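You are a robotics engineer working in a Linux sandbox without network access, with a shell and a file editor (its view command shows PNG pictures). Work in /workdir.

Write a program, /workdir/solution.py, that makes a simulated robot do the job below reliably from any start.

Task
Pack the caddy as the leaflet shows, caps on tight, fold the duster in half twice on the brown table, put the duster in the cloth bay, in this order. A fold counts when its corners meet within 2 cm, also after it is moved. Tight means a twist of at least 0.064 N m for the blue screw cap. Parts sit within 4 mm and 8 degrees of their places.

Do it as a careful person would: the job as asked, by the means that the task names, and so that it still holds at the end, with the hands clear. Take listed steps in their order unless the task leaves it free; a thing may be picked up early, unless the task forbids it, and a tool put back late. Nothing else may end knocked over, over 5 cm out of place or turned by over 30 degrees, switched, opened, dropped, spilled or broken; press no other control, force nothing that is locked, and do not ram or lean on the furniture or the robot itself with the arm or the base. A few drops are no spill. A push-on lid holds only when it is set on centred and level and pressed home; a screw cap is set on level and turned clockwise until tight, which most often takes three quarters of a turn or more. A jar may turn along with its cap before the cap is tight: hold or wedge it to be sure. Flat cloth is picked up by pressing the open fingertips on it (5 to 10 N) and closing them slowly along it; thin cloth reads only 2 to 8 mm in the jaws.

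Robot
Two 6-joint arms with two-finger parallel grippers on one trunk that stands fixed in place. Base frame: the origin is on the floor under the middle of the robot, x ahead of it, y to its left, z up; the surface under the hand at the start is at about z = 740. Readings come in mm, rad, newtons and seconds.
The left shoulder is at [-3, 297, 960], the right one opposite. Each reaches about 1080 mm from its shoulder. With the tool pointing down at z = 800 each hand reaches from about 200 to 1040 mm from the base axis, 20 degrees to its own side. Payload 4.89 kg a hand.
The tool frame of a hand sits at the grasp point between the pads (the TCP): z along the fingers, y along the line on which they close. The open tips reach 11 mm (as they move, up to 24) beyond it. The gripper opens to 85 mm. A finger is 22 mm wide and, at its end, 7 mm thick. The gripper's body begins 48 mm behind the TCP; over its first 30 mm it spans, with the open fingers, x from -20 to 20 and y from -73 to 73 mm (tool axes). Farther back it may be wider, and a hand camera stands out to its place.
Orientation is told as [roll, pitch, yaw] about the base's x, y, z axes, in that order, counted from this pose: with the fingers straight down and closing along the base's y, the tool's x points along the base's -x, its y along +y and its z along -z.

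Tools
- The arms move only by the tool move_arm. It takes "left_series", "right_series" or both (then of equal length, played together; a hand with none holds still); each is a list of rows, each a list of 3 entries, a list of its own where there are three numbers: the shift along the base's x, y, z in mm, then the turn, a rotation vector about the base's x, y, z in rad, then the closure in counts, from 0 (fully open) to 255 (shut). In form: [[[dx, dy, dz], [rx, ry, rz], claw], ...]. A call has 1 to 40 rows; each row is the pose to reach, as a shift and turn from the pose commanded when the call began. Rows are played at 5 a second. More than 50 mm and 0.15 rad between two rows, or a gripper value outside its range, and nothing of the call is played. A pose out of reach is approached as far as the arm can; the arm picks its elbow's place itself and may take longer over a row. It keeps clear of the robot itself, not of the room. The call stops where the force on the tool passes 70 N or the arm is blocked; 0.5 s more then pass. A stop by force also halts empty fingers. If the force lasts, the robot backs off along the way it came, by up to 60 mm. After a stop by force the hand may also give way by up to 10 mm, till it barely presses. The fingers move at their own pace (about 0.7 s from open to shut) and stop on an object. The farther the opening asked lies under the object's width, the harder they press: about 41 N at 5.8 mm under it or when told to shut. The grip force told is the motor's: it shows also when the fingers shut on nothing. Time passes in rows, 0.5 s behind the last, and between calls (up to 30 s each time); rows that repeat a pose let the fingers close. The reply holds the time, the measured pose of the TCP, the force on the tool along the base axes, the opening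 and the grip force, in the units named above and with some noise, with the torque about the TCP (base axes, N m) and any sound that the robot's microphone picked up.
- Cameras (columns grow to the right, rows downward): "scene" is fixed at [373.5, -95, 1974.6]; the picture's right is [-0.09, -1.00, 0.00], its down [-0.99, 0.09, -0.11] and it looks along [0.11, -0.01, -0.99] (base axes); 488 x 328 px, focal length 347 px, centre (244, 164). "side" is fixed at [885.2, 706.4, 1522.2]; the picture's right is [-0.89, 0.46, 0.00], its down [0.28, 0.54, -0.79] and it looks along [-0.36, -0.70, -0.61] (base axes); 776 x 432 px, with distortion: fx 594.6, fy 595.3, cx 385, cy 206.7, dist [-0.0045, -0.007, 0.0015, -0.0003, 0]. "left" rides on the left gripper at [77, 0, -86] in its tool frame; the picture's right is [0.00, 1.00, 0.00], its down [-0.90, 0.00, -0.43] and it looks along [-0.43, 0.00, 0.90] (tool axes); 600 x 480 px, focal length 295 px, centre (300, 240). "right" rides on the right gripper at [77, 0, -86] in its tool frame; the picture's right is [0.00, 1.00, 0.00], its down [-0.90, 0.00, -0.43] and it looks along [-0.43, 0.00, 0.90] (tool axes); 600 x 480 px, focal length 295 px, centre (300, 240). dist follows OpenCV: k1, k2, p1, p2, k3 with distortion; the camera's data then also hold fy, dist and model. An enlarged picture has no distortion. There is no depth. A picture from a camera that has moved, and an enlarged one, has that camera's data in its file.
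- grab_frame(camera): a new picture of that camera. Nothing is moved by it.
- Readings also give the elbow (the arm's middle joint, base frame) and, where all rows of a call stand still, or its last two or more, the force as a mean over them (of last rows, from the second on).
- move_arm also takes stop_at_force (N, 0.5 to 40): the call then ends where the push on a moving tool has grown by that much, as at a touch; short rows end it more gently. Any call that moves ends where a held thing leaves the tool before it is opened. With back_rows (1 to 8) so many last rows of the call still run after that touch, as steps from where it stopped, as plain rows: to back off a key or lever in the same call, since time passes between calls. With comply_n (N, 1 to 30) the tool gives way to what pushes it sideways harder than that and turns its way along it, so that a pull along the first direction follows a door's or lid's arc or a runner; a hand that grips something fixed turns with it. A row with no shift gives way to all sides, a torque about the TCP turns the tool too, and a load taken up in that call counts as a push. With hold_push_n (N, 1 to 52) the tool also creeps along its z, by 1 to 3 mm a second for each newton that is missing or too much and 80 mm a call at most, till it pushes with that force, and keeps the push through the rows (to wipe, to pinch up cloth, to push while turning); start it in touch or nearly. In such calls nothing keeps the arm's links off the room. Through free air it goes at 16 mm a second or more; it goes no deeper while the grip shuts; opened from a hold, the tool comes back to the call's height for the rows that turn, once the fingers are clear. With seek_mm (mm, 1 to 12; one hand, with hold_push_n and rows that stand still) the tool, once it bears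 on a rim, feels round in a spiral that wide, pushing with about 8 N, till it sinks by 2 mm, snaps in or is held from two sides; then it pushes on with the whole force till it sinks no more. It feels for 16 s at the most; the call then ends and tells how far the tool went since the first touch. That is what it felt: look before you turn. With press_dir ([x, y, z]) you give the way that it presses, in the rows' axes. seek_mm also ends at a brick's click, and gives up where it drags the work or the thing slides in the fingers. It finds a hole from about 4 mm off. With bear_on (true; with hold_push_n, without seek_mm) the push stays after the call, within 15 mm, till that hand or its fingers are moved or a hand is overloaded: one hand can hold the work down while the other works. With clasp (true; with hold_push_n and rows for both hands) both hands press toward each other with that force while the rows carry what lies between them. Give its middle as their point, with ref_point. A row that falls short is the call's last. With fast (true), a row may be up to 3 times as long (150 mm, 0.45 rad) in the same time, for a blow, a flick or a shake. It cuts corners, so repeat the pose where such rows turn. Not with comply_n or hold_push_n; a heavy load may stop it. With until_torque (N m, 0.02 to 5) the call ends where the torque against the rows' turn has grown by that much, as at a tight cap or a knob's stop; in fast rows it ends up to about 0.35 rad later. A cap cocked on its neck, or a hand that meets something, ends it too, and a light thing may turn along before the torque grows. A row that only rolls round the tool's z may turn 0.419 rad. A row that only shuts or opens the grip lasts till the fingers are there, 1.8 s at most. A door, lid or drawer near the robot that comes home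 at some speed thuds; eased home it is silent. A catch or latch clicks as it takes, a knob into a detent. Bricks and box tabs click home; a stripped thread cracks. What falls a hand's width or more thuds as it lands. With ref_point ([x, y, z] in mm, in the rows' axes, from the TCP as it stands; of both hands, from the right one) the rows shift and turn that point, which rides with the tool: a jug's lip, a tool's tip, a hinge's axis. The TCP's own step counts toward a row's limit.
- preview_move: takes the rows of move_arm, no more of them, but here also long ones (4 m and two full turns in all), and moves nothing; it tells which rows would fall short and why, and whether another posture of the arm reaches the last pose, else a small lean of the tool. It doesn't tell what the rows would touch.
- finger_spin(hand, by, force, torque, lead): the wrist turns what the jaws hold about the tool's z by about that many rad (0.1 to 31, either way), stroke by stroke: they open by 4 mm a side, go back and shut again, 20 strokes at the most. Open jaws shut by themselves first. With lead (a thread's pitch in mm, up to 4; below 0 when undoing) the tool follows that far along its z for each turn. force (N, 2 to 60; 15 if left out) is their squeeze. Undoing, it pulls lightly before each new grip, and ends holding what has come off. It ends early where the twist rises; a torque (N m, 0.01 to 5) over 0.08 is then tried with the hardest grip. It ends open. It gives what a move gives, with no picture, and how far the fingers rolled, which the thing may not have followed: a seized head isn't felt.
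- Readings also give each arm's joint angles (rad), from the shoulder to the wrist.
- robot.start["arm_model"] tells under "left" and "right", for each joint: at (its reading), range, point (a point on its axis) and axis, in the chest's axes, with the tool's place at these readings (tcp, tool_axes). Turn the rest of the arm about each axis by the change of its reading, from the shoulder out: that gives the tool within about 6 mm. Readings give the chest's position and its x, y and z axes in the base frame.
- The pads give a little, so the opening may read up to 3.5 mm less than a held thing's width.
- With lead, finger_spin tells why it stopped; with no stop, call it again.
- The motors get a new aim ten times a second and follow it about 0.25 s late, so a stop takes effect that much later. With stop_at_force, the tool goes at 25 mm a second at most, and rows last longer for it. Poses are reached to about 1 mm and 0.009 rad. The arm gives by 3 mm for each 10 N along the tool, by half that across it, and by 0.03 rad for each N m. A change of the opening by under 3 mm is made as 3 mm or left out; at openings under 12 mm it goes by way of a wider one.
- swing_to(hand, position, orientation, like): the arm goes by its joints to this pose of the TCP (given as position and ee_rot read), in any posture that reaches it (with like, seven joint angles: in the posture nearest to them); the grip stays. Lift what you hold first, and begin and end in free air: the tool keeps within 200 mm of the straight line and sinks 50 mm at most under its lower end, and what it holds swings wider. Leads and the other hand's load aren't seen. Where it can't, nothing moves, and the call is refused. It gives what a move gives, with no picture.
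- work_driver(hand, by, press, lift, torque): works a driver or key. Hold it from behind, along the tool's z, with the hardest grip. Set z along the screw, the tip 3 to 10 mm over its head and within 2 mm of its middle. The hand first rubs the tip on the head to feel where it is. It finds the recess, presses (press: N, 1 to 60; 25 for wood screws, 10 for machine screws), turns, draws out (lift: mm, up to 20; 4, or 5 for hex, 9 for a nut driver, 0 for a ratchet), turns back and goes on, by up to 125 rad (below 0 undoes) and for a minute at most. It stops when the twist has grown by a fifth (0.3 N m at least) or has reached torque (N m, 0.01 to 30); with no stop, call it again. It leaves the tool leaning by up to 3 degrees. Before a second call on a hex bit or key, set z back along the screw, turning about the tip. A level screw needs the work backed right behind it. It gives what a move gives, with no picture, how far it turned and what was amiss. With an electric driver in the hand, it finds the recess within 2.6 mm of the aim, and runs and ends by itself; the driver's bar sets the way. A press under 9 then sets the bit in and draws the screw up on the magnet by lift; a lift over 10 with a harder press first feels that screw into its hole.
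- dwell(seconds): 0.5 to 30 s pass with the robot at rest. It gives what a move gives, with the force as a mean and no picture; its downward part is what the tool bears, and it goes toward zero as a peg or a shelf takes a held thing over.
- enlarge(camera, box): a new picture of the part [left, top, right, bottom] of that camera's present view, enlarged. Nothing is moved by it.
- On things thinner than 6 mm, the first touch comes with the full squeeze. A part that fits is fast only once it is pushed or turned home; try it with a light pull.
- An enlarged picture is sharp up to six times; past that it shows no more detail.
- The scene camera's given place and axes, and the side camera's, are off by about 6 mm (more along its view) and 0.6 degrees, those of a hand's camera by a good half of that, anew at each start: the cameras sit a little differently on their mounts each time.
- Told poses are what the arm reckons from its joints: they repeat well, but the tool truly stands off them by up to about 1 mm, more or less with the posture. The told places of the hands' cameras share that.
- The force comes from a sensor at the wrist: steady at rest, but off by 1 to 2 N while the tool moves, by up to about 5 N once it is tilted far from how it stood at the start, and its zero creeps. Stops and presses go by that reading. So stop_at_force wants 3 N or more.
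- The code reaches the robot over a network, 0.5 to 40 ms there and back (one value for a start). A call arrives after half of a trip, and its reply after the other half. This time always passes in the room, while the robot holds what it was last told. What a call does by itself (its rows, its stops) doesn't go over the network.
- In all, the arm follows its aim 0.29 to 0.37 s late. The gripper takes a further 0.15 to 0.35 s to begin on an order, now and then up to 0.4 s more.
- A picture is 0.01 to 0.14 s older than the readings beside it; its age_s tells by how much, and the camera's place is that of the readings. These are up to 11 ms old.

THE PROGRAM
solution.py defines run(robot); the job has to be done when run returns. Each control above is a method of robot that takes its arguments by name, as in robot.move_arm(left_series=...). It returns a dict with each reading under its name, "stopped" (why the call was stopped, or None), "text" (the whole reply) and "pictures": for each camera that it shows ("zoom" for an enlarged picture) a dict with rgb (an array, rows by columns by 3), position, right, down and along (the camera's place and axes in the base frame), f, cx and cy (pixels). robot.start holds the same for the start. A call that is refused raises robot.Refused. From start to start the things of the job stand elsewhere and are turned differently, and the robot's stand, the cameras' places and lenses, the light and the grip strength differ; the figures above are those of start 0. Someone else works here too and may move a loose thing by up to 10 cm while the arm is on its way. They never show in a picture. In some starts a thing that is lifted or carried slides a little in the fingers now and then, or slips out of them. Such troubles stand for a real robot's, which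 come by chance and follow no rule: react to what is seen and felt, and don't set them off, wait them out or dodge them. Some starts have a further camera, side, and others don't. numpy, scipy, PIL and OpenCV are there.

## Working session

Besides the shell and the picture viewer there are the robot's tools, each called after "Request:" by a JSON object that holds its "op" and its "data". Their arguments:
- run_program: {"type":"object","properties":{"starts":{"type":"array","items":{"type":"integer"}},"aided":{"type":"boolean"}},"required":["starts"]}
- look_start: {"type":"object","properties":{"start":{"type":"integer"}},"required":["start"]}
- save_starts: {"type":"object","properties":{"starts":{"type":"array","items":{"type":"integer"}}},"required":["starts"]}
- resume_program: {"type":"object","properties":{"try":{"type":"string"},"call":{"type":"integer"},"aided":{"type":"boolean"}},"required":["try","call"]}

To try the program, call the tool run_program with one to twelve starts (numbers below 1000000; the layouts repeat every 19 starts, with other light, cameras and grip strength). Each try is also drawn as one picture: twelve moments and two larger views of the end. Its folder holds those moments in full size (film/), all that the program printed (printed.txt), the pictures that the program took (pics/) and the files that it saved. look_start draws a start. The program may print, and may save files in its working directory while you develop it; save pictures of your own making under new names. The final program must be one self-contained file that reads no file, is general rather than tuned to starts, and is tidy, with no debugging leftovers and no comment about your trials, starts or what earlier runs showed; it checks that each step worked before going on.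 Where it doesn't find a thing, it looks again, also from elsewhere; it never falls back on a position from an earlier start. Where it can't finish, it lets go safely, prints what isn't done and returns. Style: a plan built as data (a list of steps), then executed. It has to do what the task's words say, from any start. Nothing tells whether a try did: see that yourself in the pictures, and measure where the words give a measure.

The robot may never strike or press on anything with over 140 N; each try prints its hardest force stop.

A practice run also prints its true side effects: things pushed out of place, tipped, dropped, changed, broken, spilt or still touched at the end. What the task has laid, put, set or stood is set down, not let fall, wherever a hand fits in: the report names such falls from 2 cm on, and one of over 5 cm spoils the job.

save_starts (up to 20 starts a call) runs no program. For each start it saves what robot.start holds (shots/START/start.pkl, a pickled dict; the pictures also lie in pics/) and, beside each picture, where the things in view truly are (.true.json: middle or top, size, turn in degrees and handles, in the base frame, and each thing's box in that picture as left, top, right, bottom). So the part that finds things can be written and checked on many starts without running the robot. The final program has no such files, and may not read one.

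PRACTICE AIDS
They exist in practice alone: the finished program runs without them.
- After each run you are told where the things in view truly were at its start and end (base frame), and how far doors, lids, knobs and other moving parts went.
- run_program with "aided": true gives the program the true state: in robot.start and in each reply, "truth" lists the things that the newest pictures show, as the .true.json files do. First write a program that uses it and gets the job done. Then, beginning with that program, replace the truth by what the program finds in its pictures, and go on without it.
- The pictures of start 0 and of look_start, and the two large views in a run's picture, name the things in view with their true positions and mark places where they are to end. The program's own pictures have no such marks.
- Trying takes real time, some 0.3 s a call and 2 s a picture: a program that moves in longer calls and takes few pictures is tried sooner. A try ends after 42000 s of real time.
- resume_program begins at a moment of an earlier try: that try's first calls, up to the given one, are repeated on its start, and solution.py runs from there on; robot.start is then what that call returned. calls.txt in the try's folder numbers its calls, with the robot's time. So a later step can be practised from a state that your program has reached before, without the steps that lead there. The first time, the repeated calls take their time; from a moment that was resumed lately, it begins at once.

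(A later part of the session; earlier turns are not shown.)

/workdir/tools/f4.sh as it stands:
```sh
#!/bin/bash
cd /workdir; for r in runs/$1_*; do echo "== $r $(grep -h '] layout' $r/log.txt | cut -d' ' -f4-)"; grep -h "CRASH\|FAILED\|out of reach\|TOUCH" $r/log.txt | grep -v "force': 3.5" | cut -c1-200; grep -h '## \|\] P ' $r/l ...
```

```bash
cd /workdir && tools/f4.sh 047 2; cat tools/lg.sh; cat dev/o1.py
```

```text
== runs/047_start1 1 {}
3d 462 c1 [-247,292,2] rel [[321,-36,0],[350,285,0],[29,322,1]] top 743
3d 462 c1 [-247,292,2] rel [[321,-36,0],[350,285,0],[29,322,1]] top 743
3d 462 c1 [-247,292,2] rel [[321,-36,0],[350,285,0],[29,322,1]] top 743
down c1 (-247,292,2) rel (321,-37,0) (351,284,0) (30,322,1) 3d 462 R (217,57,15) w 2.20 2.20 Fy 6.7
3d 462 c1 [-247,292,2] rel [[321,-36,0],[350,285,0],[29,322,1]] top 743
3d 462 c1 [-247,292,2] rel [[321,-36,0],[350,285,0],[29,322,1]] top 743
towed c1 (-247,292,2) rel (321,-37,0) (351,284,0) (30,322,1) 3d 462 R (289,-283,18) w 84.70 2.20 Fy 0.2
3d 462 c1 [-247,292,2] rel [[321,-36,0],[350,285,0],[29,322,1]] top 743
== runs/047_start10 10 {}
[20 58s]     move_arm {} ->  ["right hand out of reach, approached as far as the arm can: row 9 (row 9: the arm would meet the robot's body; short by 34.0 mm and 0.0 rad)"] [ 332.2 -393.7  768.6] F [0
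[22 62s]     move_arm {} ->  ["right hand out of reach, approached as far as the arm can: row 9 (row 9: the arm would meet the robot's body; short by 14.0 mm and 0.0 rad)"] [ 315.  -319.6  768.7] F [-
[26 73s]     move_arm {} ->  ["right hand out of reach, approached as far as the arm can: row 12 (row 12: the arm would meet the robot's body; short by 18.0 mm and 0.0 rad)"] [ 310.3 -309.8  769.4] F 
[28 79s]     move_arm {} ->  ["right hand out of reach, approached as far as the arm can: row 11 (row 11: the arm would meet the robot's body; short by 8.0 mm and 0.0 rad)", 'heard: thud'] [ 330.1 -37
3d 463 c1 [-309,281,1] rel [[324,-8,0],[326,316,0],[2,324,1]] top 743
3d 323 c1 [-302,283,1] rel [[-1,1,12],[8,318,8],[3,323,1]] top 756
3d 323 c1 [-13,318,1] rel [[-1,-1,12],[-319,-8,7],[-323,-14,-2]] top 756
down c1 (-14,318,1) rel (-1,-4,5) (-17,16,31) (-16,15,36) 3d 42 R (-19,24,15) w 2.90 2.40 Fy 7.6
3d 22 c1 [-13,316,1] rel [[-1,-4,3],[-5,5,21],[5,8,18]] top 774
3d 25 c1 [-333,337,-2] rel [[-4,2,2],[8,-15,15],[5,-8,20]] top 765
3d 23 c1 [-337,341,-5] rel [[-4,2,0],[5,-15,13],[1,-9,18]] top 764
3d 23 c1 [-333,338,-2] rel [[-5,1,1],[6,-16,11],[1,-7,17]] top 765
towed c1 (-106,93,1) rel (76,-28,6) (148,-84,38) (145,-91,37) 3d 175 R (147,-85,18) w 84.70 2.90 Fy 0.7
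3d 198 c1 [-106,93,1] rel [[76,-28,6],[174,-94,13],[156,-103,11]] top 790
== runs/047_start11 11 {}
3d 462 c1 [-308,279,1] rel [[321,-11,0],[323,313,0],[0,321,0]] top 743
3d 322 c1 [-302,278,1] rel [[-3,3,16],[9,318,11],[1,322,0]] top 757
3d 322 c1 [-13,317,1] rel [[-3,-3,16],[-319,-3,11],[-322,-12,-1]] top 757
3d 323 c1 [-12,326,1] rel [[-2,-3,16],[-319,-13,11],[-322,-22,-1]] top 757
down c1 (-14,325,1) rel (-2,-7,7) (-15,12,22) (-13,4,31) 3d 34 R (-19,25,12) w 2.40 2.40 Fy 3.4
3d 17 c1 [-14,325,1] rel [[-2,-7,1],[-4,8,3],[-6,-9,3]] top 767
3d 16 c1 [-327,322,0] rel [[-7,2,2],[8,3,4],[-8,6,2]] top 766
towed c1 (46,19,48) rel (-3,-6,2) (-2,7,-1) (-6,-13,-1) 3d 20 R (-4,-10,-28) w 85.20 4.30 Fy 1.2
3d 21 c1 [84,9,7] rel [[0,-4,2],[-2,11,3],[-11,-8,3]] top 771
== runs/047_start12 12 {}
3d 462 c1 [-306,277,1] rel [[323,-4,0],[320,320,0],[-4,323,0]] top 742
3d 323 c1 [-300,275,1] rel [[-2,4,15],[-7,322,9],[-17,323,0]] top 756
3d 324 c1 [-11,316,1] rel [[-4,-2,14],[-322,0,9],[-324,-10,-1]] top 755
3d 324 c1 [-10,325,1] rel [[-4,-2,14],[-322,-11,8],[-323,-21,-1]] top 755
3d 323 c1 [-13,321,1] rel [[-4,-2,15],[-322,-6,9],[-323,-16,-1]] top 756
down c1 (-17,323,1) rel (-4,-6,5) (-13,11,23) (-12,3,31) 3d 33 R (-18,23,12) w 2.60 2.60 Fy 2.5
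3d 26 c1 [-15,326,1] rel [[-4,-5,2],[0,10,3],[-9,-14,0]] top 777
3d 26 c1 [-319,319,1] rel [[-6,4,2],[9,0,3],[-15,9,-1]] top 776
towed c1 (52,32,45) rel (-7,-10,1) (-2,5,3) (-12,-25,-2) 3d 32 R (-10,-22,-24) w 84.50 2.60 Fy 1.8
3d 31 c1 [85,24,7] rel [[-1,-7,2],[-1,8,3],[-13,-20,0]] top 782
== runs/047_start16 16 {}
[20 56s]     move_arm {} ->  ["right hand out of reach, approached as far as the arm can: row 9 (row 9: the arm would meet the robot's body; short by 31.0 mm and 0.0 rad)"] [ 331.5 -388.4  769.5] F [ 
[24 64s]     move_arm {} ->  ["right hand out of reach, approached as far as the arm can: row 9 (row 9: the arm would meet the robot's body; short by 13.0 mm and 0.0 rad)", 'stops so far: 1, the harde
[28 76s]     move_arm {} ->  ["right hand out of reach, approached as far as the arm can: row 12 (row 12: the arm would meet the robot's body; short by 19.0 mm and 0.0 rad)", 'heard: thud, thud', 'sto
3d 462 c1 [-306,276,1] rel [[323,-1,0],[318,322,0],[-5,324,0]] top 742
3d 327 c1 [-299,276,1] rel [[-1,-3,10],[-3,315,14],[-5,324,1]] top 755
3d 327 c1 [-12,321,1] rel [[3,0,10],[-314,-11,14],[-323,-15,-1]] top 755
down c1 (-19,319,1) rel (3,-1,2) (-14,13,33) (-8,16,38) 3d 42 R (-10,27,15) w 2.20 2.20 Fy 6.2
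3d 55 c1 [-12,338,1] rel [[3,-2,2],[-37,13,16],[-51,3,10]] top 771
3d 55 c1 [-328,343,0] rel [[-2,-3,3],[17,36,14],[9,50,10]] top 770
towed c1 (43,13,30) rel (-1,-3,5) (-32,14,-15) (-40,3,-16) 3d 45 R (0,-4,-9) w 84.40 2.20 Fy 1.0
3d 73 c1 [70,13,9] rel [[1,-3,10],[-58,12,8],[-71,5,7]] top 779
== runs/047_start17 17 {}
3d 461 c1 [-307,278,1] rel [[323,-4,0],[321,319,0],[-2,323,1]] top 743
3d 324 c1 [-303,280,1] rel [[0,1,11],[7,319,8],[1,324,1]] top 756
3d 324 c1 [-13,320,1] rel [[0,-1,11],[-318,-8,7],[-323,-15,-1]] top 756
down c1 (-16,320,1) rel (0,-2,3) (-15,13,24) (-12,6,32) 3d 35 R (-19,27,12) w 2.30 2.30 Fy 1.6
3d 17 c1 [-15,320,1] rel [[0,-2,2],[-3,10,3],[-7,-7,2]] top 772
3d 18 c1 [-329,322,-1] rel [[-3,0,3],[9,3,5],[-8,8,1]] top 770
towed c1 (45,17,48) rel (-2,-2,2) (0,7,-2) (-6,-14,-4) 3d 22 R (-3,-7,-28) w 84.40 3.60 Fy 1.7
3d 20 c1 [86,7,7] rel [[1,0,2],[-2,12,3],[-10,-6,2]] top 789
== runs/047_start2 2 {}
[20 60s]     move_arm {} ->  ["right hand out of reach, approached as far as the arm can: row 10 (row 10: the arm would meet the robot's body; short by 4.0 mm and 0.0 rad)", 'heard: thud'] [ 287.4 -26
3d 462 c1 [-306,276,1] rel [[324,-2,0],[320,321,0],[-4,324,1]] top 742
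3d 330 c1 [-301,277,1] rel [[2,-6,10],[-3,312,14],[-3,324,1]] top 755
3d 328 c1 [-12,321,1] rel [[5,2,7],[-311,-16,13],[-322,-17,-2]] top 755
down c1 (-24,322,1) rel (3,0,1) (-11,8,29) (-2,13,35) 3d 37 R (-4,26,16) w 2.40 2.40 Fy 6.5
3d 39 c1 [-27,321,1] rel [[3,0,2],[-10,14,29],[-9,5,38]] top 779
3d 43 c1 [-333,337,-3] rel [[-1,-3,2],[15,10,33],[5,10,42]] top 779
towed c1 (43,8,30) rel (-1,0,7) (-4,26,-5) (0,7,0) 3d 29 R (-1,2,-9) w 84.70 3.80 Fy 1.6
3d 37 c1 [69,6,7] rel [[6,-1,3],[-24,19,9],[-26,4,19]] top 773
== runs/047_start6 6 {}
3d 462 c1 [-309,279,1] rel [[324,-7,0],[324,316,0],[1,323,0]] top 743
3d 323 c1 [-303,280,1] rel [[-2,1,12],[7,319,9],[2,323,1]] top 756
3d 323 c1 [-13,319,1] rel [[-1,-3,12],[-319,-9,9],[-323,-14,-1]] top 756
down c1 (-10,319,1) rel (1,-5,3) (-27,3,27) (-19,4,31) 3d 38 R (-27,24,13) w 2.80 2.40 Fy 0.7
3d 16 c1 [-10,319,1] rel [[0,-5,3],[-10,-4,6],[-9,-11,8]] top 767
3d 14 c1 [-328,321,-1] rel [[-5,0,0],[-2,1,3],[-11,8,1]] top 767
towed c1 (45,18,47) rel (-2,-5,3) (-2,-2,3) (-6,-15,0) 3d 16 R (-3,-10,-26) w 84.80 4.00 Fy 0.6
3d 16 c1 [83,7,7] rel [[0,-5,2],[1,-1,3],[-10,-12,3]] top 774
== runs/047_start7 7 {}
[22 66s]     move_arm {} ->  ["right hand out of reach, approached as far as the arm can: row 9 (row 9: the arm would meet the robot's body; short by 22.0 mm and 0.0 rad)"] [ 320.2 -331.8  768.8] F [ 
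[24 71s]     move_arm {} ->  ["right hand out of reach, approached as far as the arm can: row 10 (row 10: the arm would meet the robot's body; short by 7.0 mm and 0.0 rad)", 'heard: thud'] [ 288.7 -27
[26 76s]     move_arm {} ->  ["right hand out of reach, approached as far as the arm can: row 12 (row 12: the arm would meet the robot's body; short by 27.0 mm and 0.0 rad)", 'heard: thud, thud'] [ 31
[115 360s] CRASH Traceback (most recent call last):
3d 461 c1 [-306,276,2] rel [[323,-2,0],[319,321,0],[-4,323,1]] top 742
3d 323 c1 [-301,277,2] rel [[-1,0,11],[3,318,11],[-3,323,1]] top 755
3d 324 c1 [-11,324,2] rel [[0,-1,11],[-318,-13,12],[-323,-20,-2]] top 755
down c1 (-16,322,2) rel (-2,-3,7) (-15,19,31) (-14,16,39) 3d 44 R (-18,29,16) w 3.10 2.40 Fy 6.2
3d 43 c1 [-16,323,2] rel [[-1,-3,4],[31,26,0],[5,0,4]] top 771
3d 43 c1 [-339,351,-23] rel [[-7,1,5],[8,-39,13],[-4,-11,2]] top 770
towed c1 (-222,102,2) rel (10,-12,0) (265,-95,25) (258,-124,30) 3d 287 R (264,-93,18) w 85.20 3.60 Fy 0.4
#!/bin/bash
# lg.sh run [from] [to]
sed 's/ ax \[0\. 0\. 1\.\]//g; s/, .press_dir.: \[0, 0, -1\]//; s/stopped in row [0-9]* (right hand): //; s/  */ /g' /workdir/runs/$1/log.txt | awk -v a=${2:-0} -v b=${3:-9999} '{n=substr($1,2)+0; if(n>=a&&n<=b)print}' | cut -c1-${W:-210}
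# o1.py idxs runs: outlines in the table frame, with true corners -> view/b.png
import sys,re; exec(open('/workdir/dev/lib.py').read())
ims=[];ks=[];U0=int(__import__("os").environ.get("U0",-110))
for run in sys.argv[3:]:
    run=run.split('/')[-1]; D=pickle.load(open(f'/workdir/runs/{run}/views.pkl','rb')); S=pickle.load(open(f'/workdir/runs/{run}/state.pkl','rb')); T=Pose(*S['table'])
    L=[int(m[1]) for l in open(f'/workdir/runs/{run}/log.txt') for m in [re.match(r'\[(\d+) .*## seen ',l)] if m]
    idx=list(map(int,sys.argv[1].split(',')))
    if idx[-1]>=len(L): continue
    uu,vv=np.meshgrid(np.arange(U0,U0-260,-.6),np.arange(520,260,-.6),indexing='ij')
    d=D[L[idx[-1]]]; v=mkview(d); P=T.out(np.stack([uu,vv,0*uu+8],-1)); px=v.project(P.reshape(-1,3)).reshape(*uu.shape,2).astype(np.float32)-.5
    im=cv2.remap(v.rgb,px[...,0],px[...,1],cv2.INTER_CUBIC); g=cv2.createCLAHE(2,(3,3)).apply(im[...,1]); im=np.dstack([g]*3)
    def pix(p): q=T.into(p); return np.stack([(520-q[...,1])/.6,(U0-q[...,0])/.6],-1).astype(np.int32)
    for j in idx[:-1]:
        o=yellow_outline(mkview(D[L[j]]),T.p[2],4); cv2.polylines(im,[pix(o)],True,(255,200,0),1)
    cv2.line(im,(0,int(205/.6)),(500,int(205/.6)),(0,255,255),1)
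    if d['corners']:
        for i,c in enumerate(pix(np.array(d['corners']))): cv2.circle(im,tuple(int(a) for a in c),3,[(255,0,0),(0,255,0),(0,0,255),(255,0,255)][i],-1)
    ims.append(im); ks.append(run)
mont(ims,'/workdir/view/b.png',int(sys.argv[2]),1440//int(sys.argv[2]),ks)
```

```bash
cd /workdir && cat src/10_base.py src/40_motion.py
```

```text
"""Pack the cleaning caddy as its leaflet shows, fold the duster twice and lay it in the cloth bay.

Lengths are in mm, forces in N, angles in rad unless a name says otherwise. The job is the list PLAN
at the end of this file; run() works through it, and every step checks its own result.
"""
import itertools
import math
from dataclasses import dataclass, field

import cv2
import numpy as np
from scipy.optimize import least_squares
from scipy.spatial.transform import Rotation

EX, EY, EZ = np.eye(3)
DOWN = np.diag([-1.0, 1.0, -1.0])  # tool axes with the fingers down, closing along y
TABLE_Z = 740.0                    # nominal height of the table; the survey measures it


class Failed(Exception):
    """A step did not work out."""


# ------------------------------------------------------------------------------------ geometry

def unit(v):
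    v = np.asarray(v, float)
    return v / np.maximum(np.linalg.norm(v, axis=-1, keepdims=True), 1e-12)


def second(pair):
    return pair[1]


def norm(v):
    return float(np.linalg.norm(v))


def turn(rotvec):
    return Rotation.from_rotvec(rotvec).as_matrix()


def rotvec(matrix):
    return Rotation.from_matrix(matrix).as_rotvec()


def swing(a, b):
    """The shortest rotation that takes direction a to direction b."""
    axis = np.cross(a, b)
    return turn(unit(axis) * math.atan2(norm(axis), np.dot(a, b)))


def degrees_between(a, b):
    return math.degrees(math.atan2(norm(np.cross(a, b)), np.dot(a, b)))


def tool_axes(yaw_deg, lean_deg=0.0, tilt_deg=0.0):
    """Tool pointing down, tilted toward y, leaned toward -x, then turned about the vertical."""
    return Rotation.from_euler("xyz", (tilt_deg, lean_deg, yaw_deg), degrees=True).as_matrix() @ DOWN


def frame_along(axis):
    """Axes with z along the given direction and a level y."""
    y = unit(np.cross(EZ, axis)) if abs(axis[2]) < 0.5 else swing(EZ, axis)[:, 1]
    return np.c_[np.cross(y, axis), y, axis]


def heading(angle_deg):
    return np.array([math.cos(math.radians(angle_deg)), math.sin(math.radians(angle_deg)), 0.0])


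@dataclass
class Pose:
    p: np.ndarray
    R: np.ndarray = field(default_factory=lambda: np.eye(3))

    def __matmul__(self, other):
        return Pose(self.p + self.R @ other.p, self.R @ other.R)

    @property
    def axis(self):
        return self.R[:, 2]

    def inverse(self):
        return Pose(-self.R.T @ self.p, self.R.T)

    def out(self, points):
        return np.asarray(points, float) @ self.R.T + self.p

    def into(self, points):
        return (np.asarray(points, float) - self.p) @ self.R

    def shifted(self, by):
        return Pose(self.p + by, self.R)

    def raised(self, by):
        return self.shifted(EZ * by)

    def turned(self, matrix, pivot):
        return Pose(pivot + matrix @ (self.p - pivot), matrix @ self.R)


def box_distance(points, low, high):
    """Signed distance of points from an axis-parallel box."""
    q = np.maximum(np.subtract(low, points), np.subtract(points, high))
    return np.linalg.norm(np.maximum(q, 0), axis=-1) + np.minimum(q.max(axis=-1), 0)


def circle(centre, radius, count):
    """Points and tangents of a level circle."""
    a = np.linspace(0, 2 * math.pi, count, endpoint=False)
    c, s, zero = np.cos(a), np.sin(a), np.zeros(count)
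    return np.c_[c, s, zero] * radius + centre, np.c_[-s, c, zero]


def line(a, b, count):
    """Points and tangents of a straight edge, short of its ends."""
    a, b = np.array(a, float), np.array(b, float)
    return a + (np.arange(count)[:, None] + 0.5) / count * (b - a), np.tile(unit(b - a), (count, 1))


def stack(curves):
    return np.vstack([c[0] for c in curves]), np.vstack([c[1] for c in curves])


# -------------------------------------------------------------------------------------- motion

UPPER_ARM, FOREARM, WRIST_SIDE, WRIST_LINK, TOOL_LENGTH = 425.0, 392.0, 134.0, 100.0, 242.0
ROLL_LIMIT = 2.85
COLUMN_ROOM, BEAM_ROOM = 156.0, 135.0  # the wrist keeps this far from its arm's base and from the beam that bears it
BEAM = ((-60.0, -600.0, 600.0), (120.0, 600.0, 797.0))
FINEST_SCALE = 4.0  # pixels to the mm in an enlarged picture
CAMERA_ON_HAND = Pose(np.array([77.0, 0.0, -86.0]), np.array([[0, -0.903, -0.43], [1, 0, 0], [0, -0.43, 0.903]]))


def finger_points(opening):
    """Points on the corners and outer faces of the two fingers, in the tool frame."""
    h, t = opening / 2, finger_reach(opening)
    half = [(x, h + thickness, t - back) for x in (-11, 0, 11)
            for back, thickness in ((0, 0), (0, 7), (6, 12), (15, 13.5), (25, 13.5), (36, 13.5))]
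    return np.array(half + [(x, -y, z) for x, y, z in half], float)


def gripper_balls(opening):
    """Balls (x, y, z, radius) that cover the hand behind its fingers, in the tool frame."""
    h, t = opening / 2, finger_reach(opening)
    knuckle, driver = np.array([h + 17, t - 48]), np.array([52 + 0.13 * opening, -78])
    links = [(*(knuckle + s * (driver - knuckle)), 9.5) for s in (0, 0.33, 0.66, 1)]
    links += [(h + 7, t - 46, 9.0), (h / 2 + 10, t / 2 - 58, 9.0)]
    balls = [(x, side * y, z, r) for y, z, r in links for x in (-10, 10) for side in (-1, 1)]
    balls += [(x, y, -60, 12) for x in (-9, 9) for y in (-14, 0, 14)] + [(0, y, -90, 30) for y in (-12, 12)]
    balls += [(0, 0, z, 40) for z in range(-125, -280, -30)]
    balls += [(80, 0, -99, 18), (55, 0, -110, 9), (-42, 0, -92, 18), (-42, 0, -106, 18)]
    return np.array(balls, float)


def smooth(t):
    return t * t * (3 - 2 * t)


class Hand:
    """One arm with its gripper and camera."""

    def __init__(self, robot, name):
        self.robot, self.name = robot, name
        self.inward = 1.0 if name == "right" else -1.0
        self.base = np.add(robot.start["arm_model"][name]["point"][0], robot.start["chest position"])
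        self.mount = np.zeros(6)
        self.read(robot.start)
        self.claw = self.counts(self.opening)

    def read(self, reply):
        def get(key):
            return reply[f"{self.name}_{key}"]
        self.pose = Pose(np.array(get("position"), float), Rotation.from_euler("xyz", get("ee_rot")).as_matrix() @ DOWN)
        self.force, self.torque = np.array(get("force"), float), np.array(get("wrist_torque"), float)
        self.opening, self.reply = float(get("opening")), reply
        return reply

    @staticmethod
    def counts(opening):
        return int(np.clip(round(np.interp(opening, (0, 4.3, 25.2, 85.2), (255, 240, 180, 0))), 0, 255))

    def posture(self, p, R):
        """For tool poses: balls that cover the arm, the wrist's roll, and whether the pose is in easy reach."""
        z = R[..., :, 2]
        wrist = p - TOOL_LENGTH * z
        d = wrist - self.base
        across = np.maximum(np.hypot(d[..., 0], d[..., 1]), WRIST_SIDE + 1)
        pan = np.arctan2(d[..., 1], d[..., 0]) - self.inward * np.arcsin(WRIST_SIDE / across)
        ahead = np.stack([np.cos(pan), np.sin(pan), 0 * pan], axis=-1)
        left = np.cross(EZ, ahead)
        link = unit(np.cross(z, left))
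        corner = wrist - WRIST_LINK * link
        forearm_end = corner - (WRIST_SIDE - 7) * self.inward * left
        r, h = ((forearm_end - self.base) * ahead).sum(axis=-1), forearm_end[..., 2] - self.base[2]
        span = np.maximum(np.hypot(r, h), 1.0)
        bend = np.arccos(np.clip((UPPER_ARM ** 2 + span ** 2 - FOREARM ** 2) / (2 * UPPER_ARM * span), -1, 1))
        rise = (np.arctan2(h, r) + bend)[..., None]
        elbow = self.base + UPPER_ARM * (np.cos(rise) * ahead + np.sin(rise) * EZ)
        outer = forearm_end - 22 * self.inward * left
        centres = [a + s * (b - a) for a, b in ((wrist, corner), (corner, outer), (forearm_end, elbow))
                   for s in (0.25, 0.5, 0.75, 1.0)]
        x = R[..., :, 0]
        roll = np.arctan2((np.cross(x, link) * z).sum(axis=-1), -(x * link).sum(axis=-1))
        easy = (span < UPPER_ARM + FOREARM - 12) & (span > 138) & (r > 90) & (np.abs((z * left).sum(axis=-1)) < 0.9)
        close = np.stack(centres[:8] + [p - back * z for back in (120, 180, TOOL_LENGTH)], axis=-2)
        easy &= box_distance(close, self.base - 160 * EZ, self.base + 10 * EZ).min(axis=-1) > COLUMN_ROOM
        easy &= box_distance(close, *BEAM).min(axis=-1) > BEAM_ROOM
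        return np.stack(centres, axis=-2), roll, easy & (np.abs(roll) < ROLL_LIMIT)

    def path(self, start, goal, step=35.0, turn_step=0.11):
        """Poses from start to goal: a straight line, turning the way round that the wrist allows."""
        q = Rotation.from_matrix(goal.R @ start.R.T).as_quat()
        spin = (2 * math.atan2(q[2], q[3]) + math.pi) % (2 * math.pi) - math.pi
        lean = rotvec(turn(-spin * EZ) @ goal.R @ start.R.T)
        for total in (spin, spin - math.copysign(2 * math.pi, spin)):
            count = max(norm(goal.p - start.p) / step, math.hypot(total, norm(lean)) / turn_step)
            count = max(1, math.ceil(1.5 * count))
            poses = [Pose(start.p + s * (goal.p - start.p), turn(s * total * EZ) @ turn(s * lean) @ start.R)
                     for s in smooth(np.arange(1, count + 1) / count)]
            roll = self.posture(np.array([start.p] + [x.p for x in poses]), np.array([start.R] + [x.R for x in poses]))[1]
            if np.abs(np.diff(roll)).max() < math.pi:
                break
        return poses

    def rows(self, poses):
        return [[(x.p - self.pose.p).tolist(), rotvec(x.R @ self.pose.R.T).tolist(), self.claw] for x in poses]

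    def play(self, rows, **options):
        return self.read(self.robot.move_arm(**{self.name + "_series": rows}, **options))

    def follow(self, poses, **options):
        """Pass through the poses, in as few calls as possible. Gives the reason of a stop, or None."""
        while poses:
            count = 0
            while count < min(len(poses), 40) and norm(rotvec(poses[count].R @ self.pose.R.T)) < 2.9:
                count += 1
            first = self.path(self.pose, poses[0], 45.0, 0.14)[:-1] if self.far_from(poses[0]) else []
            batch = (first + poses[:count])[:40]
            poses = poses[max(len(batch) - len(first), 0):]
            stopped = self.play(self.rows(batch), **options)["stopped"]
            if stopped:
                return stopped
        return None

    def far_from(self, pose):
        return norm(pose.p - self.pose.p) > 48 or norm(rotvec(pose.R @ self.pose.R.T)) > 0.145

    def go(self, *goals, opening=None, rest=0, step=35.0, **options):
        """Move through the goals and stay there for some rows. Gives the reason of a stop, or None."""
        if opening is not None:
            self.claw = self.counts(opening)
        poses = []
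        for start, goal in zip((self.pose,) + goals, goals):
            poses += self.path(start, goal, step)
        stopped = self.follow(poses + [goals[-1]] * rest, **options)
        if not stopped and (norm(goals[-1].p - self.pose.p) > 12 or self.far_from(goals[-1])):
            return "the pose was out of reach"
        return stopped

    def creep(self, shift, step, force):
        """Move straight by shift at an even pace until a touch. Tells whether there was one."""
        count = max(1, math.ceil(norm(shift) / step))
        return bool(self.follow([self.pose.shifted(shift * i / count) for i in range(1, count + 1)], stop_at_force=force))

    def stay(self, rows, **options):
        return self.play([[[0, 0, 0], [0, 0, 0], self.claw]] * rows, **options)

    def push(self, force, rows=5, **options):
        """Press straight down with a force. Gives the reply."""
        return self.stay(rows, hold_push_n=force, press_dir=[0, 0, -1], **options)

    def ease(self):
        """Take off a push, so that the tool stays where it is when the jaws open."""
        if self.force[2] > 3:
            self.push(1, 4)

    def set_opening(self, opening, rows=4):
        self.claw = self.counts(opening)
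        self.stay(rows)

    def view_from(self, pose):
        """The camera as it would be with the open hand at a pose."""
        return Camera(self.robot.start["pictures"][self.name], pose @ CAMERA_ON_HAND, self.mount, pose, 85.0)

    def look(self):
        picture = self.robot.grab_frame(camera=self.name)["pictures"][self.name]
        return View(picture, self.mount, self.pose, self.opening)

    def look_at(self, points, margin):
        """An enlarged picture of these points with a margin (mm) round them."""
        local = (self.pose @ CAMERA_ON_HAND).into(points)
        lens = self.robot.start["pictures"][self.name]
        height, width = lens["rgb"].shape[:2]
        depth = np.maximum(local[:, 2:], 20.0)
        pixels = (lens["cx"], lens["cy"]) + lens["f"] * local[:, :2] / depth
        low, high = (pixels - lens["f"] * margin / depth).min(axis=0), (pixels + lens["f"] * margin / depth).max(axis=0)
        least = max(1 / 6, lens["f"] / depth.mean() / FINEST_SCALE)
        half = np.array([width, height]) / 2 * min(max(((high - low) / (width, height)).max(), least), 1)
        middle = np.clip((low + high) / 2, half, (width, height) - half)
        box = [int(round(v)) for v in (*(middle - half), *(middle + half))]
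        return View(self.robot.enlarge(camera=self.name, box=box)["pictures"]["zoom"], self.mount, self.pose, self.opening)
```

```bash
cd /workdir && cat src/50_station.py
```

```text
# ------------------------------------------------------------------------- what is where, and room

WALL_GAP = 8.0          # between the table's right edge and the wall
LEAFLET_SLOPE = 0.35    # the leaflet stands behind the caddy and leans back by this much
LEAFLET_HEIGHT = 270.0
REST_HEIGHT = 19.0      # axis of a brush on the brush rest
REST_MIDDLE = 55.0      # from a brush's end to the middle between the rest's two cradles
ARM_RADIUS = 50.0
SURE, LIKELY = 0.5, 0.3 # scores of a part that is found
ROOMY = 10.0            # clearance beyond this is worth nothing more
#                    point looked at (caddy frame), distance, yaw, lean
CALIBRATION_VIEWS = [((0, -60, 24), 290, 0, 0), ((0, -60, 24), 240, -150, 10), ((0, -100, 24), 230, -90, -25),
                     ((0, -60, 24), 220, 0, -20), ((0, -100, 24), 230, 90, 30), ((-60, 100, 24), 350, 0, 0)]
SURVEY_VIEWS = [((-150, -70, 0), 380, 0, 5), ((-150, 190, 0), 380, 0, 5), ((-150, -60, 0), 360, -90, -10),
                ((-40, -60, 0), 400, 0, 10), ((-100, 330, 0), 420, 0, 0), ((-200, 60, 0), 330, 60, 15)]
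CADDY_VIEWS = [((0, -20, 24), 400, 0, 10), ((0, 40, 24), 400, 60, 15)]


class Station:
    """Both hands, and what is known of the table and the things on it."""

    def __init__(self, robot):
        self.robot = robot
        self.left, self.right = Hand(robot, "left"), Hand(robot, "right")
        self.parts = make_parts()
        self.caddy = None
        self.table = None               # a frame on the table, where the caddy first stood
        self.wall = -CADDY.HALF_Y - 60  # the wall's y in that frame, until it is measured
        self.front, self.far_end = -CADDY.HALF_X - 230, 600.0  # the table's front and left edges, likewise
        self.back = CADDY.HALF_X + 4    # the leaflet's foot is at least this far back

    @property
    def table_z(self):
        return self.table.p[2]

    def things(self, but=()):
        return [(p.shape, p.pose) for name, p in self.parts.items() if p.pose is not None and name not in but]

    def screens(self, pose, *but):
        """The things that may hide something at a pose."""
        return [(s, p) for s, p in self.things(but) + [(CADDY, self.caddy)] if norm((p.p - pose.p)[:2]) < 260]

    def on_table(self, points, margin):
        u, v, _ = np.moveaxis(self.table.into(points), -1, 0)
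        return (u > self.front + margin) & (v > self.wall + WALL_GAP + margin) & (v < self.far_end - margin)

    def room_distance(self, points):
        """Distance of points from the wall and from the space that the leaflet may take."""
        u, v, h = np.moveaxis(self.table.into(points), -1, 0)
        face = (self.back + LEAFLET_SLOPE * np.minimum(h, LEAFLET_HEIGHT) - u) * 0.94
        return np.minimum(v - self.wall, np.maximum(face, np.maximum(h - LEAFLET_HEIGHT, v - 350)))

    def distance(self, points, but=()):
        nearest = np.minimum(self.room_distance(points), CADDY.distance(self.caddy.into(points)))
        for shape, pose in self.things(but):
            nearest = np.minimum(nearest, shape.distance(pose.into(points)))
        return nearest

    def clearance(self, hand, poses, opening, but=(), load=None):
        """Free room round the hand, its arm and its load (points in the tool frame) at each pose."""
        p, R = np.array([x.p for x in poses]), np.array([x.R for x in poses])

        def placed(points):
            return p[:, None] + np.einsum("nij,kj->nki", R, points)

        fingers = finger_points(opening) if load is None else np.vstack([finger_points(opening), load])
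        balls = gripper_balls(opening)
        centres = placed(balls[:, :3])
        body = np.minimum(self.distance(centres, but), centres[..., 2] - self.table_z) - balls[:, 3]
        arm, _, easy = hand.posture(p, R)
        arm = np.minimum(self.distance(arm, but), arm[..., 2] - self.table_z - 80) - ARM_RADIUS
        tips = self.distance(placed(fingers), but) + 2
        return np.where(easy, np.minimum(np.minimum(tips.min(axis=1), body.min(axis=1)), arm.min(axis=1)), -99.0)

    def route(self, hand, goal, opening, but=(), load=None, least_rise=0.0):
        """Corners of a way to goal: up, across at the least height that is free, and down."""
        start, away = hand.pose, self.table.R[:, 1]
        ends = min(self.clearance(hand, [start, goal], opening, but, load).min(), 14.0)
        low, high = sorted((start.p[2], goal.p[2]))
        levels = [(high + least_rise + rise, rise) for rise in (0, 25, 50, 80, 120, 160)]
        levels += [(z, 400 + high - z) for z in np.arange(high - 50, max(low + least_rise, self.table_z + 170), -50)]
        best, best_room = None, -np.inf
        for (z, _), aside in sorted(itertools.product(levels, (0, 50, 110, 180)), key=lambda way: way[0][1] + way[1]):
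            up, over = (x.raised(z - x.p[2]) for x in (start, goal))
            corners = [up, up.shifted(away * aside), over.shifted(away * aside), over, goal]
            across = [x for a, b in zip(corners[:3], corners[1:4]) for x in hand.path(a, b, 20.0)]
            room = self.clearance(hand, across, opening, but, load)
            from_end = np.min([[norm(x.p - e.p) + 150 * norm(rotvec(x.R @ e.R.T)) for x in across] for e in (up, over)], axis=0)
            room = (room - np.minimum(14.0, ends - 1 + from_end / 10)).min()
            if room > best_room:
                best, best_room = corners, room
            if room >= 0:
                break
        if best_room < -9:
            raise Failed("no free way for the hand")
        return [b for a, b in zip([start] + best, best) if norm(a.p - b.p) + 100 * norm(a.R - b.R) > 0.5] or [goal]

    def travel(self, goal, opening=None, hand=None, rest=2):
        """Take an empty hand to a pose."""
        hand = hand or self.right
        stopped = hand.go(*self.route(hand, goal, max(hand.opening, opening or 0)), opening=opening, rest=rest, step=45)
        if stopped:
            raise Failed(f"the {hand.name} hand did not get there: {stopped}")

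    def viewpoint(self, target, distance, yaw, lean):
        """A pose of the right hand, clear of the room, whose camera has the target above the fingers."""
        R = self.table.R @ tool_axes(yaw, lean)
        eye = target - distance * R @ CAMERA_ON_HAND.R @ unit([0, -0.17, 1])
        pose = Pose(eye - R @ CAMERA_ON_HAND.p, R)
        pose = pose.raised(max(0.0, self.table_z + 175 - pose.p[2]))
        shifts = sorted(itertools.product((0, -40, -80, -130, 50), range(0, 150, 20), (0, 30, 60)), key=norm)
        poses = [pose.shifted(self.table.R @ s) for s in shifts]
        room = self.clearance(self.right, poses, 85.0)
        return poses[int(np.argmax(np.minimum(room, 15)))]

    def look_from(self, target, distance, yaw, lean):
        self.travel(self.viewpoint(self.table.out(target), distance, yaw, lean), opening=85)
        return self.right.look()

    # ---- the caddy and the table

    def spot_caddy(self, pictures):
        """The caddy's rough pose from the first picture that shows all of it."""
        for picture in pictures:
            view = View(picture)
            count, labels, stats, _ = cv2.connectedComponentsWithStats(view.mask("teal").astype(np.uint8))
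            for label in 1 + np.argsort(-stats[1:, cv2.CC_STAT_AREA])[:3]:
                mask = cv2.morphologyEx((labels == label).astype(np.uint8), cv2.MORPH_OPEN, np.ones((3, 3), np.uint8))
                pixels = np.argwhere(mask)[:, ::-1] + 0.5
                if len(pixels) < 200:
                    continue
                middle, size, angle = cv2.minAreaRect(view.on_level(pixels, TABLE_Z + 20)[:, :2].astype(np.float32))
                if abs(max(size) - 2 * CADDY.HALF_Y - 8) < 30 and abs(min(size) - 2 * CADDY.HALF_X - 8) < 35:
                    yaw = (angle + (90 if size[0] > size[1] else 0) + 90) % 180 - 90
                    return Pose(np.array([*middle, TABLE_Z]), turn(EZ * math.radians(yaw)))
        return None

    def park_left(self):
        hand = self.left
        high = max(hand.pose.p[2], TABLE_Z + 330)
        hand.go(hand.pose.raised(high - hand.pose.p[2]), Pose(np.array([420.0, 520.0, high]), DOWN), opening=85, step=45)

    def find_caddy(self):
        pictures = self.robot.start["pictures"]
        self.caddy = self.spot_caddy([pictures[c] for c in ("scene", "right", "side", "left") if c in pictures])
        self.park_left()
        for x, y in ((400, -380), (520, -300), (420, -150)):
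            if self.caddy is None:
                self.right.go(Pose(np.array([x, y, TABLE_Z + 380]), DOWN), rest=2)
                self.caddy = self.spot_caddy([self.robot.grab_frame(camera=c)["pictures"][c] for c in ("right", "scene")])
        if self.caddy is None:
            raise Failed("the caddy was not found")
        self.table = self.caddy

    def calibrate_camera(self):
        """Measure the caddy's pose and the right camera's true mount, from several sides and one touch."""
        hand, sightings, span = self.right, [], 28
        deck = [(x, y, CADDY.DECK_Z) for x in (-CADDY.HALF_X, CADDY.HALF_X) for y in (-CADDY.HALF_Y, CADDY.DIVIDE_Y)]
        for target, *where in CALIBRATION_VIEWS:
            self.travel(self.viewpoint(self.caddy.out(target), *where), opening=85, rest=4)
            view = hand.look_at(self.caddy.out(deck), span)
            middle = self.caddy.out(np.mean(deck, axis=0))
            pose, _ = fit([view], CADDY, self.caddy, [slide(EX, span), slide(EY, span), tip(EZ, span / 7)], pivot=middle)
            pose, quality = fit([view], CADDY, pose, [slide(EX, 3), slide(EY, 3), slide(EZ, 6), tip(EZ, 0, 2),
                                                     tip(EX, 0, 1), tip(EY, 0, 1)], pivot=middle)
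            if quality > 0.45:
                sightings.append((view, *edge_matches(view, CADDY, pose)))
                hand.mount, self.caddy, _ = calibrate(sightings, self.caddy)
                self.table, span = self.caddy, 14
        if len(sightings) < 3:
            raise Failed("the caddy could not be measured")
        spot = self.caddy @ Pose(CADDY.BARE_DECK + EZ * (finger_reach(0) + 7), DOWN)
        self.travel(spot.raised(40), opening=0, rest=0)
        hand.go(spot, step=20)
        touched = hand.creep(-14 * EZ, 1.0, 3.5)
        deck_z = hand.pose.p[2] - finger_reach(0) if touched else None
        hand.go(spot.raised(60))
        hand.mount, self.caddy, misfit = calibrate(sightings, self.caddy, deck_z)
        self.table = self.caddy
        if misfit > 1.0:
            raise Failed("the views of the caddy disagree")

    def follow_caddy(self, pose):
        """Take a new pose of the caddy, and of what stands in it."""
        for part in self.parts.values():
            if part.packed:
                part.pose = pose @ self.caddy.inverse() @ part.pose
        self.caddy = pose

    def caddy_in_place(self, view, others):
        """Whether the caddy's floor shows in a picture where it should."""
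        points = self.caddy.out(CADDY.TOP)
        seen = view.sees(points, others)
        return seen.sum() < 10 or view.shows("teal", points[seen]).mean() > 0.8

    def find_caddy_again(self):
        """Measure the caddy anew from above, after it has been moved."""
        for where in CADDY_VIEWS:
            self.travel(self.viewpoint(self.table.out(where[0]), *where[1:]))
            view, best = self.right.look(), (self.caddy, 0.0)
            shifts = np.array([(x, y, 0.0) for x in range(-130, 131, 6) for y in range(-130, 131, 6)])
            for angle in (0, -8, 8, -16, 16):
                start = Pose(self.caddy.p, turn(EZ * math.radians(angle)) @ self.caddy.R)
                cover = view.shows("teal", start.out(CADDY.TOP) + shifts[:, None]).mean(axis=1)
                freedoms = [slide(EX, 14), slide(EY, 14), tip(EZ, 5)]
                best = max(best, fit([view], CADDY, start.shifted(shifts[np.argmax(cover)]), freedoms), key=second)
            if best[1] > 0.45:
                return self.follow_caddy(best[0])
        raise Failed("the caddy was not found")

    def table_edge(self, views, us, vs, axis):
        """Where the brown ends in a grid of places, along us (axis 0) or vs (axis 1)."""
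        points = self.table.out(np.stack(np.broadcast_arrays(us[:, None], vs, 0.0), axis=-1))
        votes = sum((view.sees(points) & ~view.shows("yellow", points)) * (view.shows("brown", points) - 0.3) for view in views)
        return (us, vs)[axis][np.argmax(np.cumsum(votes.sum(axis=1 - axis)))]

    def measure_table(self, views):
        """Find the table's front edge and its right edge, behind which the wall stands."""
        self.front = self.table_edge(views, np.arange(-CADDY.HALF_X - 30, -420, -1.0), np.arange(-200.0, 300, 10), 0)
        across = np.arange(-CADDY.HALF_Y - 30, -380, -1.0)
        self.wall = self.table_edge(views, np.arange(self.front + 20, 100, 8), across, 1) - WALL_GAP

    # ---- the parts

    def postures(self, part, standing):
        """The ways a part can rest: (axes, offset of its foot from the spot on the floor under its middle)."""
        if standing:
            return [(np.eye(3), np.zeros(3))]
        shape = part.shape
        heights = [shape.radius] if part.stands else [REST_HEIGHT, part.width / 2 + 1]
        return [(frame_along(heading(a)), EZ * h - heading(a) * shape.height / 2) for a in range(0, 360, 10) for h in heights]

    def refine(self, name, views, pose, span):
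        """Fit a resting part near a pose. Gives the pose and a score from its edges and colours."""
        shape, others = self.parts[name].shape, self.screens(pose, name)
        freedoms = [slide(EX, span), slide(EY, span)] + ([] if pose.axis[2] > 0.7 else [tip(EZ, min(span, 6))])
        pose, quality = fit(views, shape, pose, freedoms, others, pivot=pose.out(EZ * shape.height / 2))
        colour, shown = colour_match(views, shape, pose.p[None], pose.R, others)
        return pose, float(quality * colour[0] * min(1.0, shown[0] / 0.5))

    def search(self, name, views, standing):
        """Look for a part all over the table. Gives the likeliest pose, or None, and its score."""
        part = self.parts[name]
        shape, others = part.shape, self.things([name])
        for view in views if "slate" in shape.colours else ():  # wall, floor and gripper are as dark as the part
            points = view.on_level(view.pixels(), self.table_z)
            view.mask("slate")[~(self.on_table(points, 5) & view.sees(points))] = False
        spots = np.stack(np.broadcast_arrays(np.arange(self.front + 8, CADDY.HALF_X + 10, 4)[:, None],
                                             np.arange(self.wall + 22, self.far_end, 4), 0.0), axis=-1).reshape(-1, 3)
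        spots = self.table.out(spots)
        spots[:, 2] += CADDY.floor(self.caddy.into(spots))
        postures = self.postures(part, standing)
        middles = spots + postures[0][1] + postures[0][0][:, 2] * shape.height / 2
        girth = 0.6 * float(shape.radius_at(shape.height / 2))
        likely = np.any([view.sees(middles) & view.shows(c, middles) for view in views for c in set(shape.skin[3])], axis=0)
        for other, pose in others:
            likely &= other.distance(pose.into(middles)) > girth
        spots = spots[likely]
        if not len(spots):
            return None, 0.0
        scores = np.array([colour_match(views, shape, spots + offset, R)[0] for R, offset in postures])
        core = np.linspace(girth, shape.height - girth, 7)[:, None] * EZ
        for row, (R, offset) in zip(scores, postures):
            row *= CADDY.distance(self.caddy.into((spots + offset)[:, None] + core @ R.T)).min(axis=1) > girth - 0.5
        heights = np.array([offset[2] for _, offset in postures])
        best = None, 0.0
        for _ in range(12):
            i, j = np.unravel_index(np.argmax(scores), scores.shape)
            if scores[i, j] < max(0.4, best[1]):
                break
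            scores[np.ix_(heights == heights[i], np.linalg.norm(spots - spots[j], axis=1) < 14)] = 0
            best = max(best, self.refine(name, views, Pose(spots[j] + postures[i][1], postures[i][0]), 7), key=second)
        return best

    def survey(self):
        """Find the caddy, the wall and all the parts."""
        self.find_caddy()
        self.calibrate_camera()
        views = [self.look_from(*where) for where in SURVEY_VIEWS[:3]]
        self.measure_table(views)
        for name, part in self.parts.items():
            pose, score = self.search(name, views, part.stands)
            part.pose = pose if score > SURE else None
        for name, part in self.parts.items():
            if part.pose is None:
                self.find_again(name)

    def find_again(self, name):
        """Look for a part from one place after another, also for one that has fallen over."""
        part, views, best = self.parts[name], [], (None, 0.0)
        part.pose = None
        for where in SURVEY_VIEWS:
            views = views[-2:] + [self.look_from(*where)]
            if len(views) > 1:
                best = max(best, *(self.search(name, views, standing) for standing in {part.stands, False}), key=second)
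            if best[1] > SURE:
                break
        if best[1] < LIKELY:
            raise Failed(f"the {name} was not found")
        part.pose = best[0]

    def gone(self, view):
        """The loose parts that should show in a picture where they were, and don't."""
        names = []
        for name, part in self.parts.items():
            if part.pose is not None and not part.packed:
                colour, shown = colour_match([view], part.shape, part.pose.p[None], part.pose.R, self.things([name]), spill=0)
                if shown[0] > 0.6 and colour[0] < 0.35:
                    names.append(name)
        return names
```

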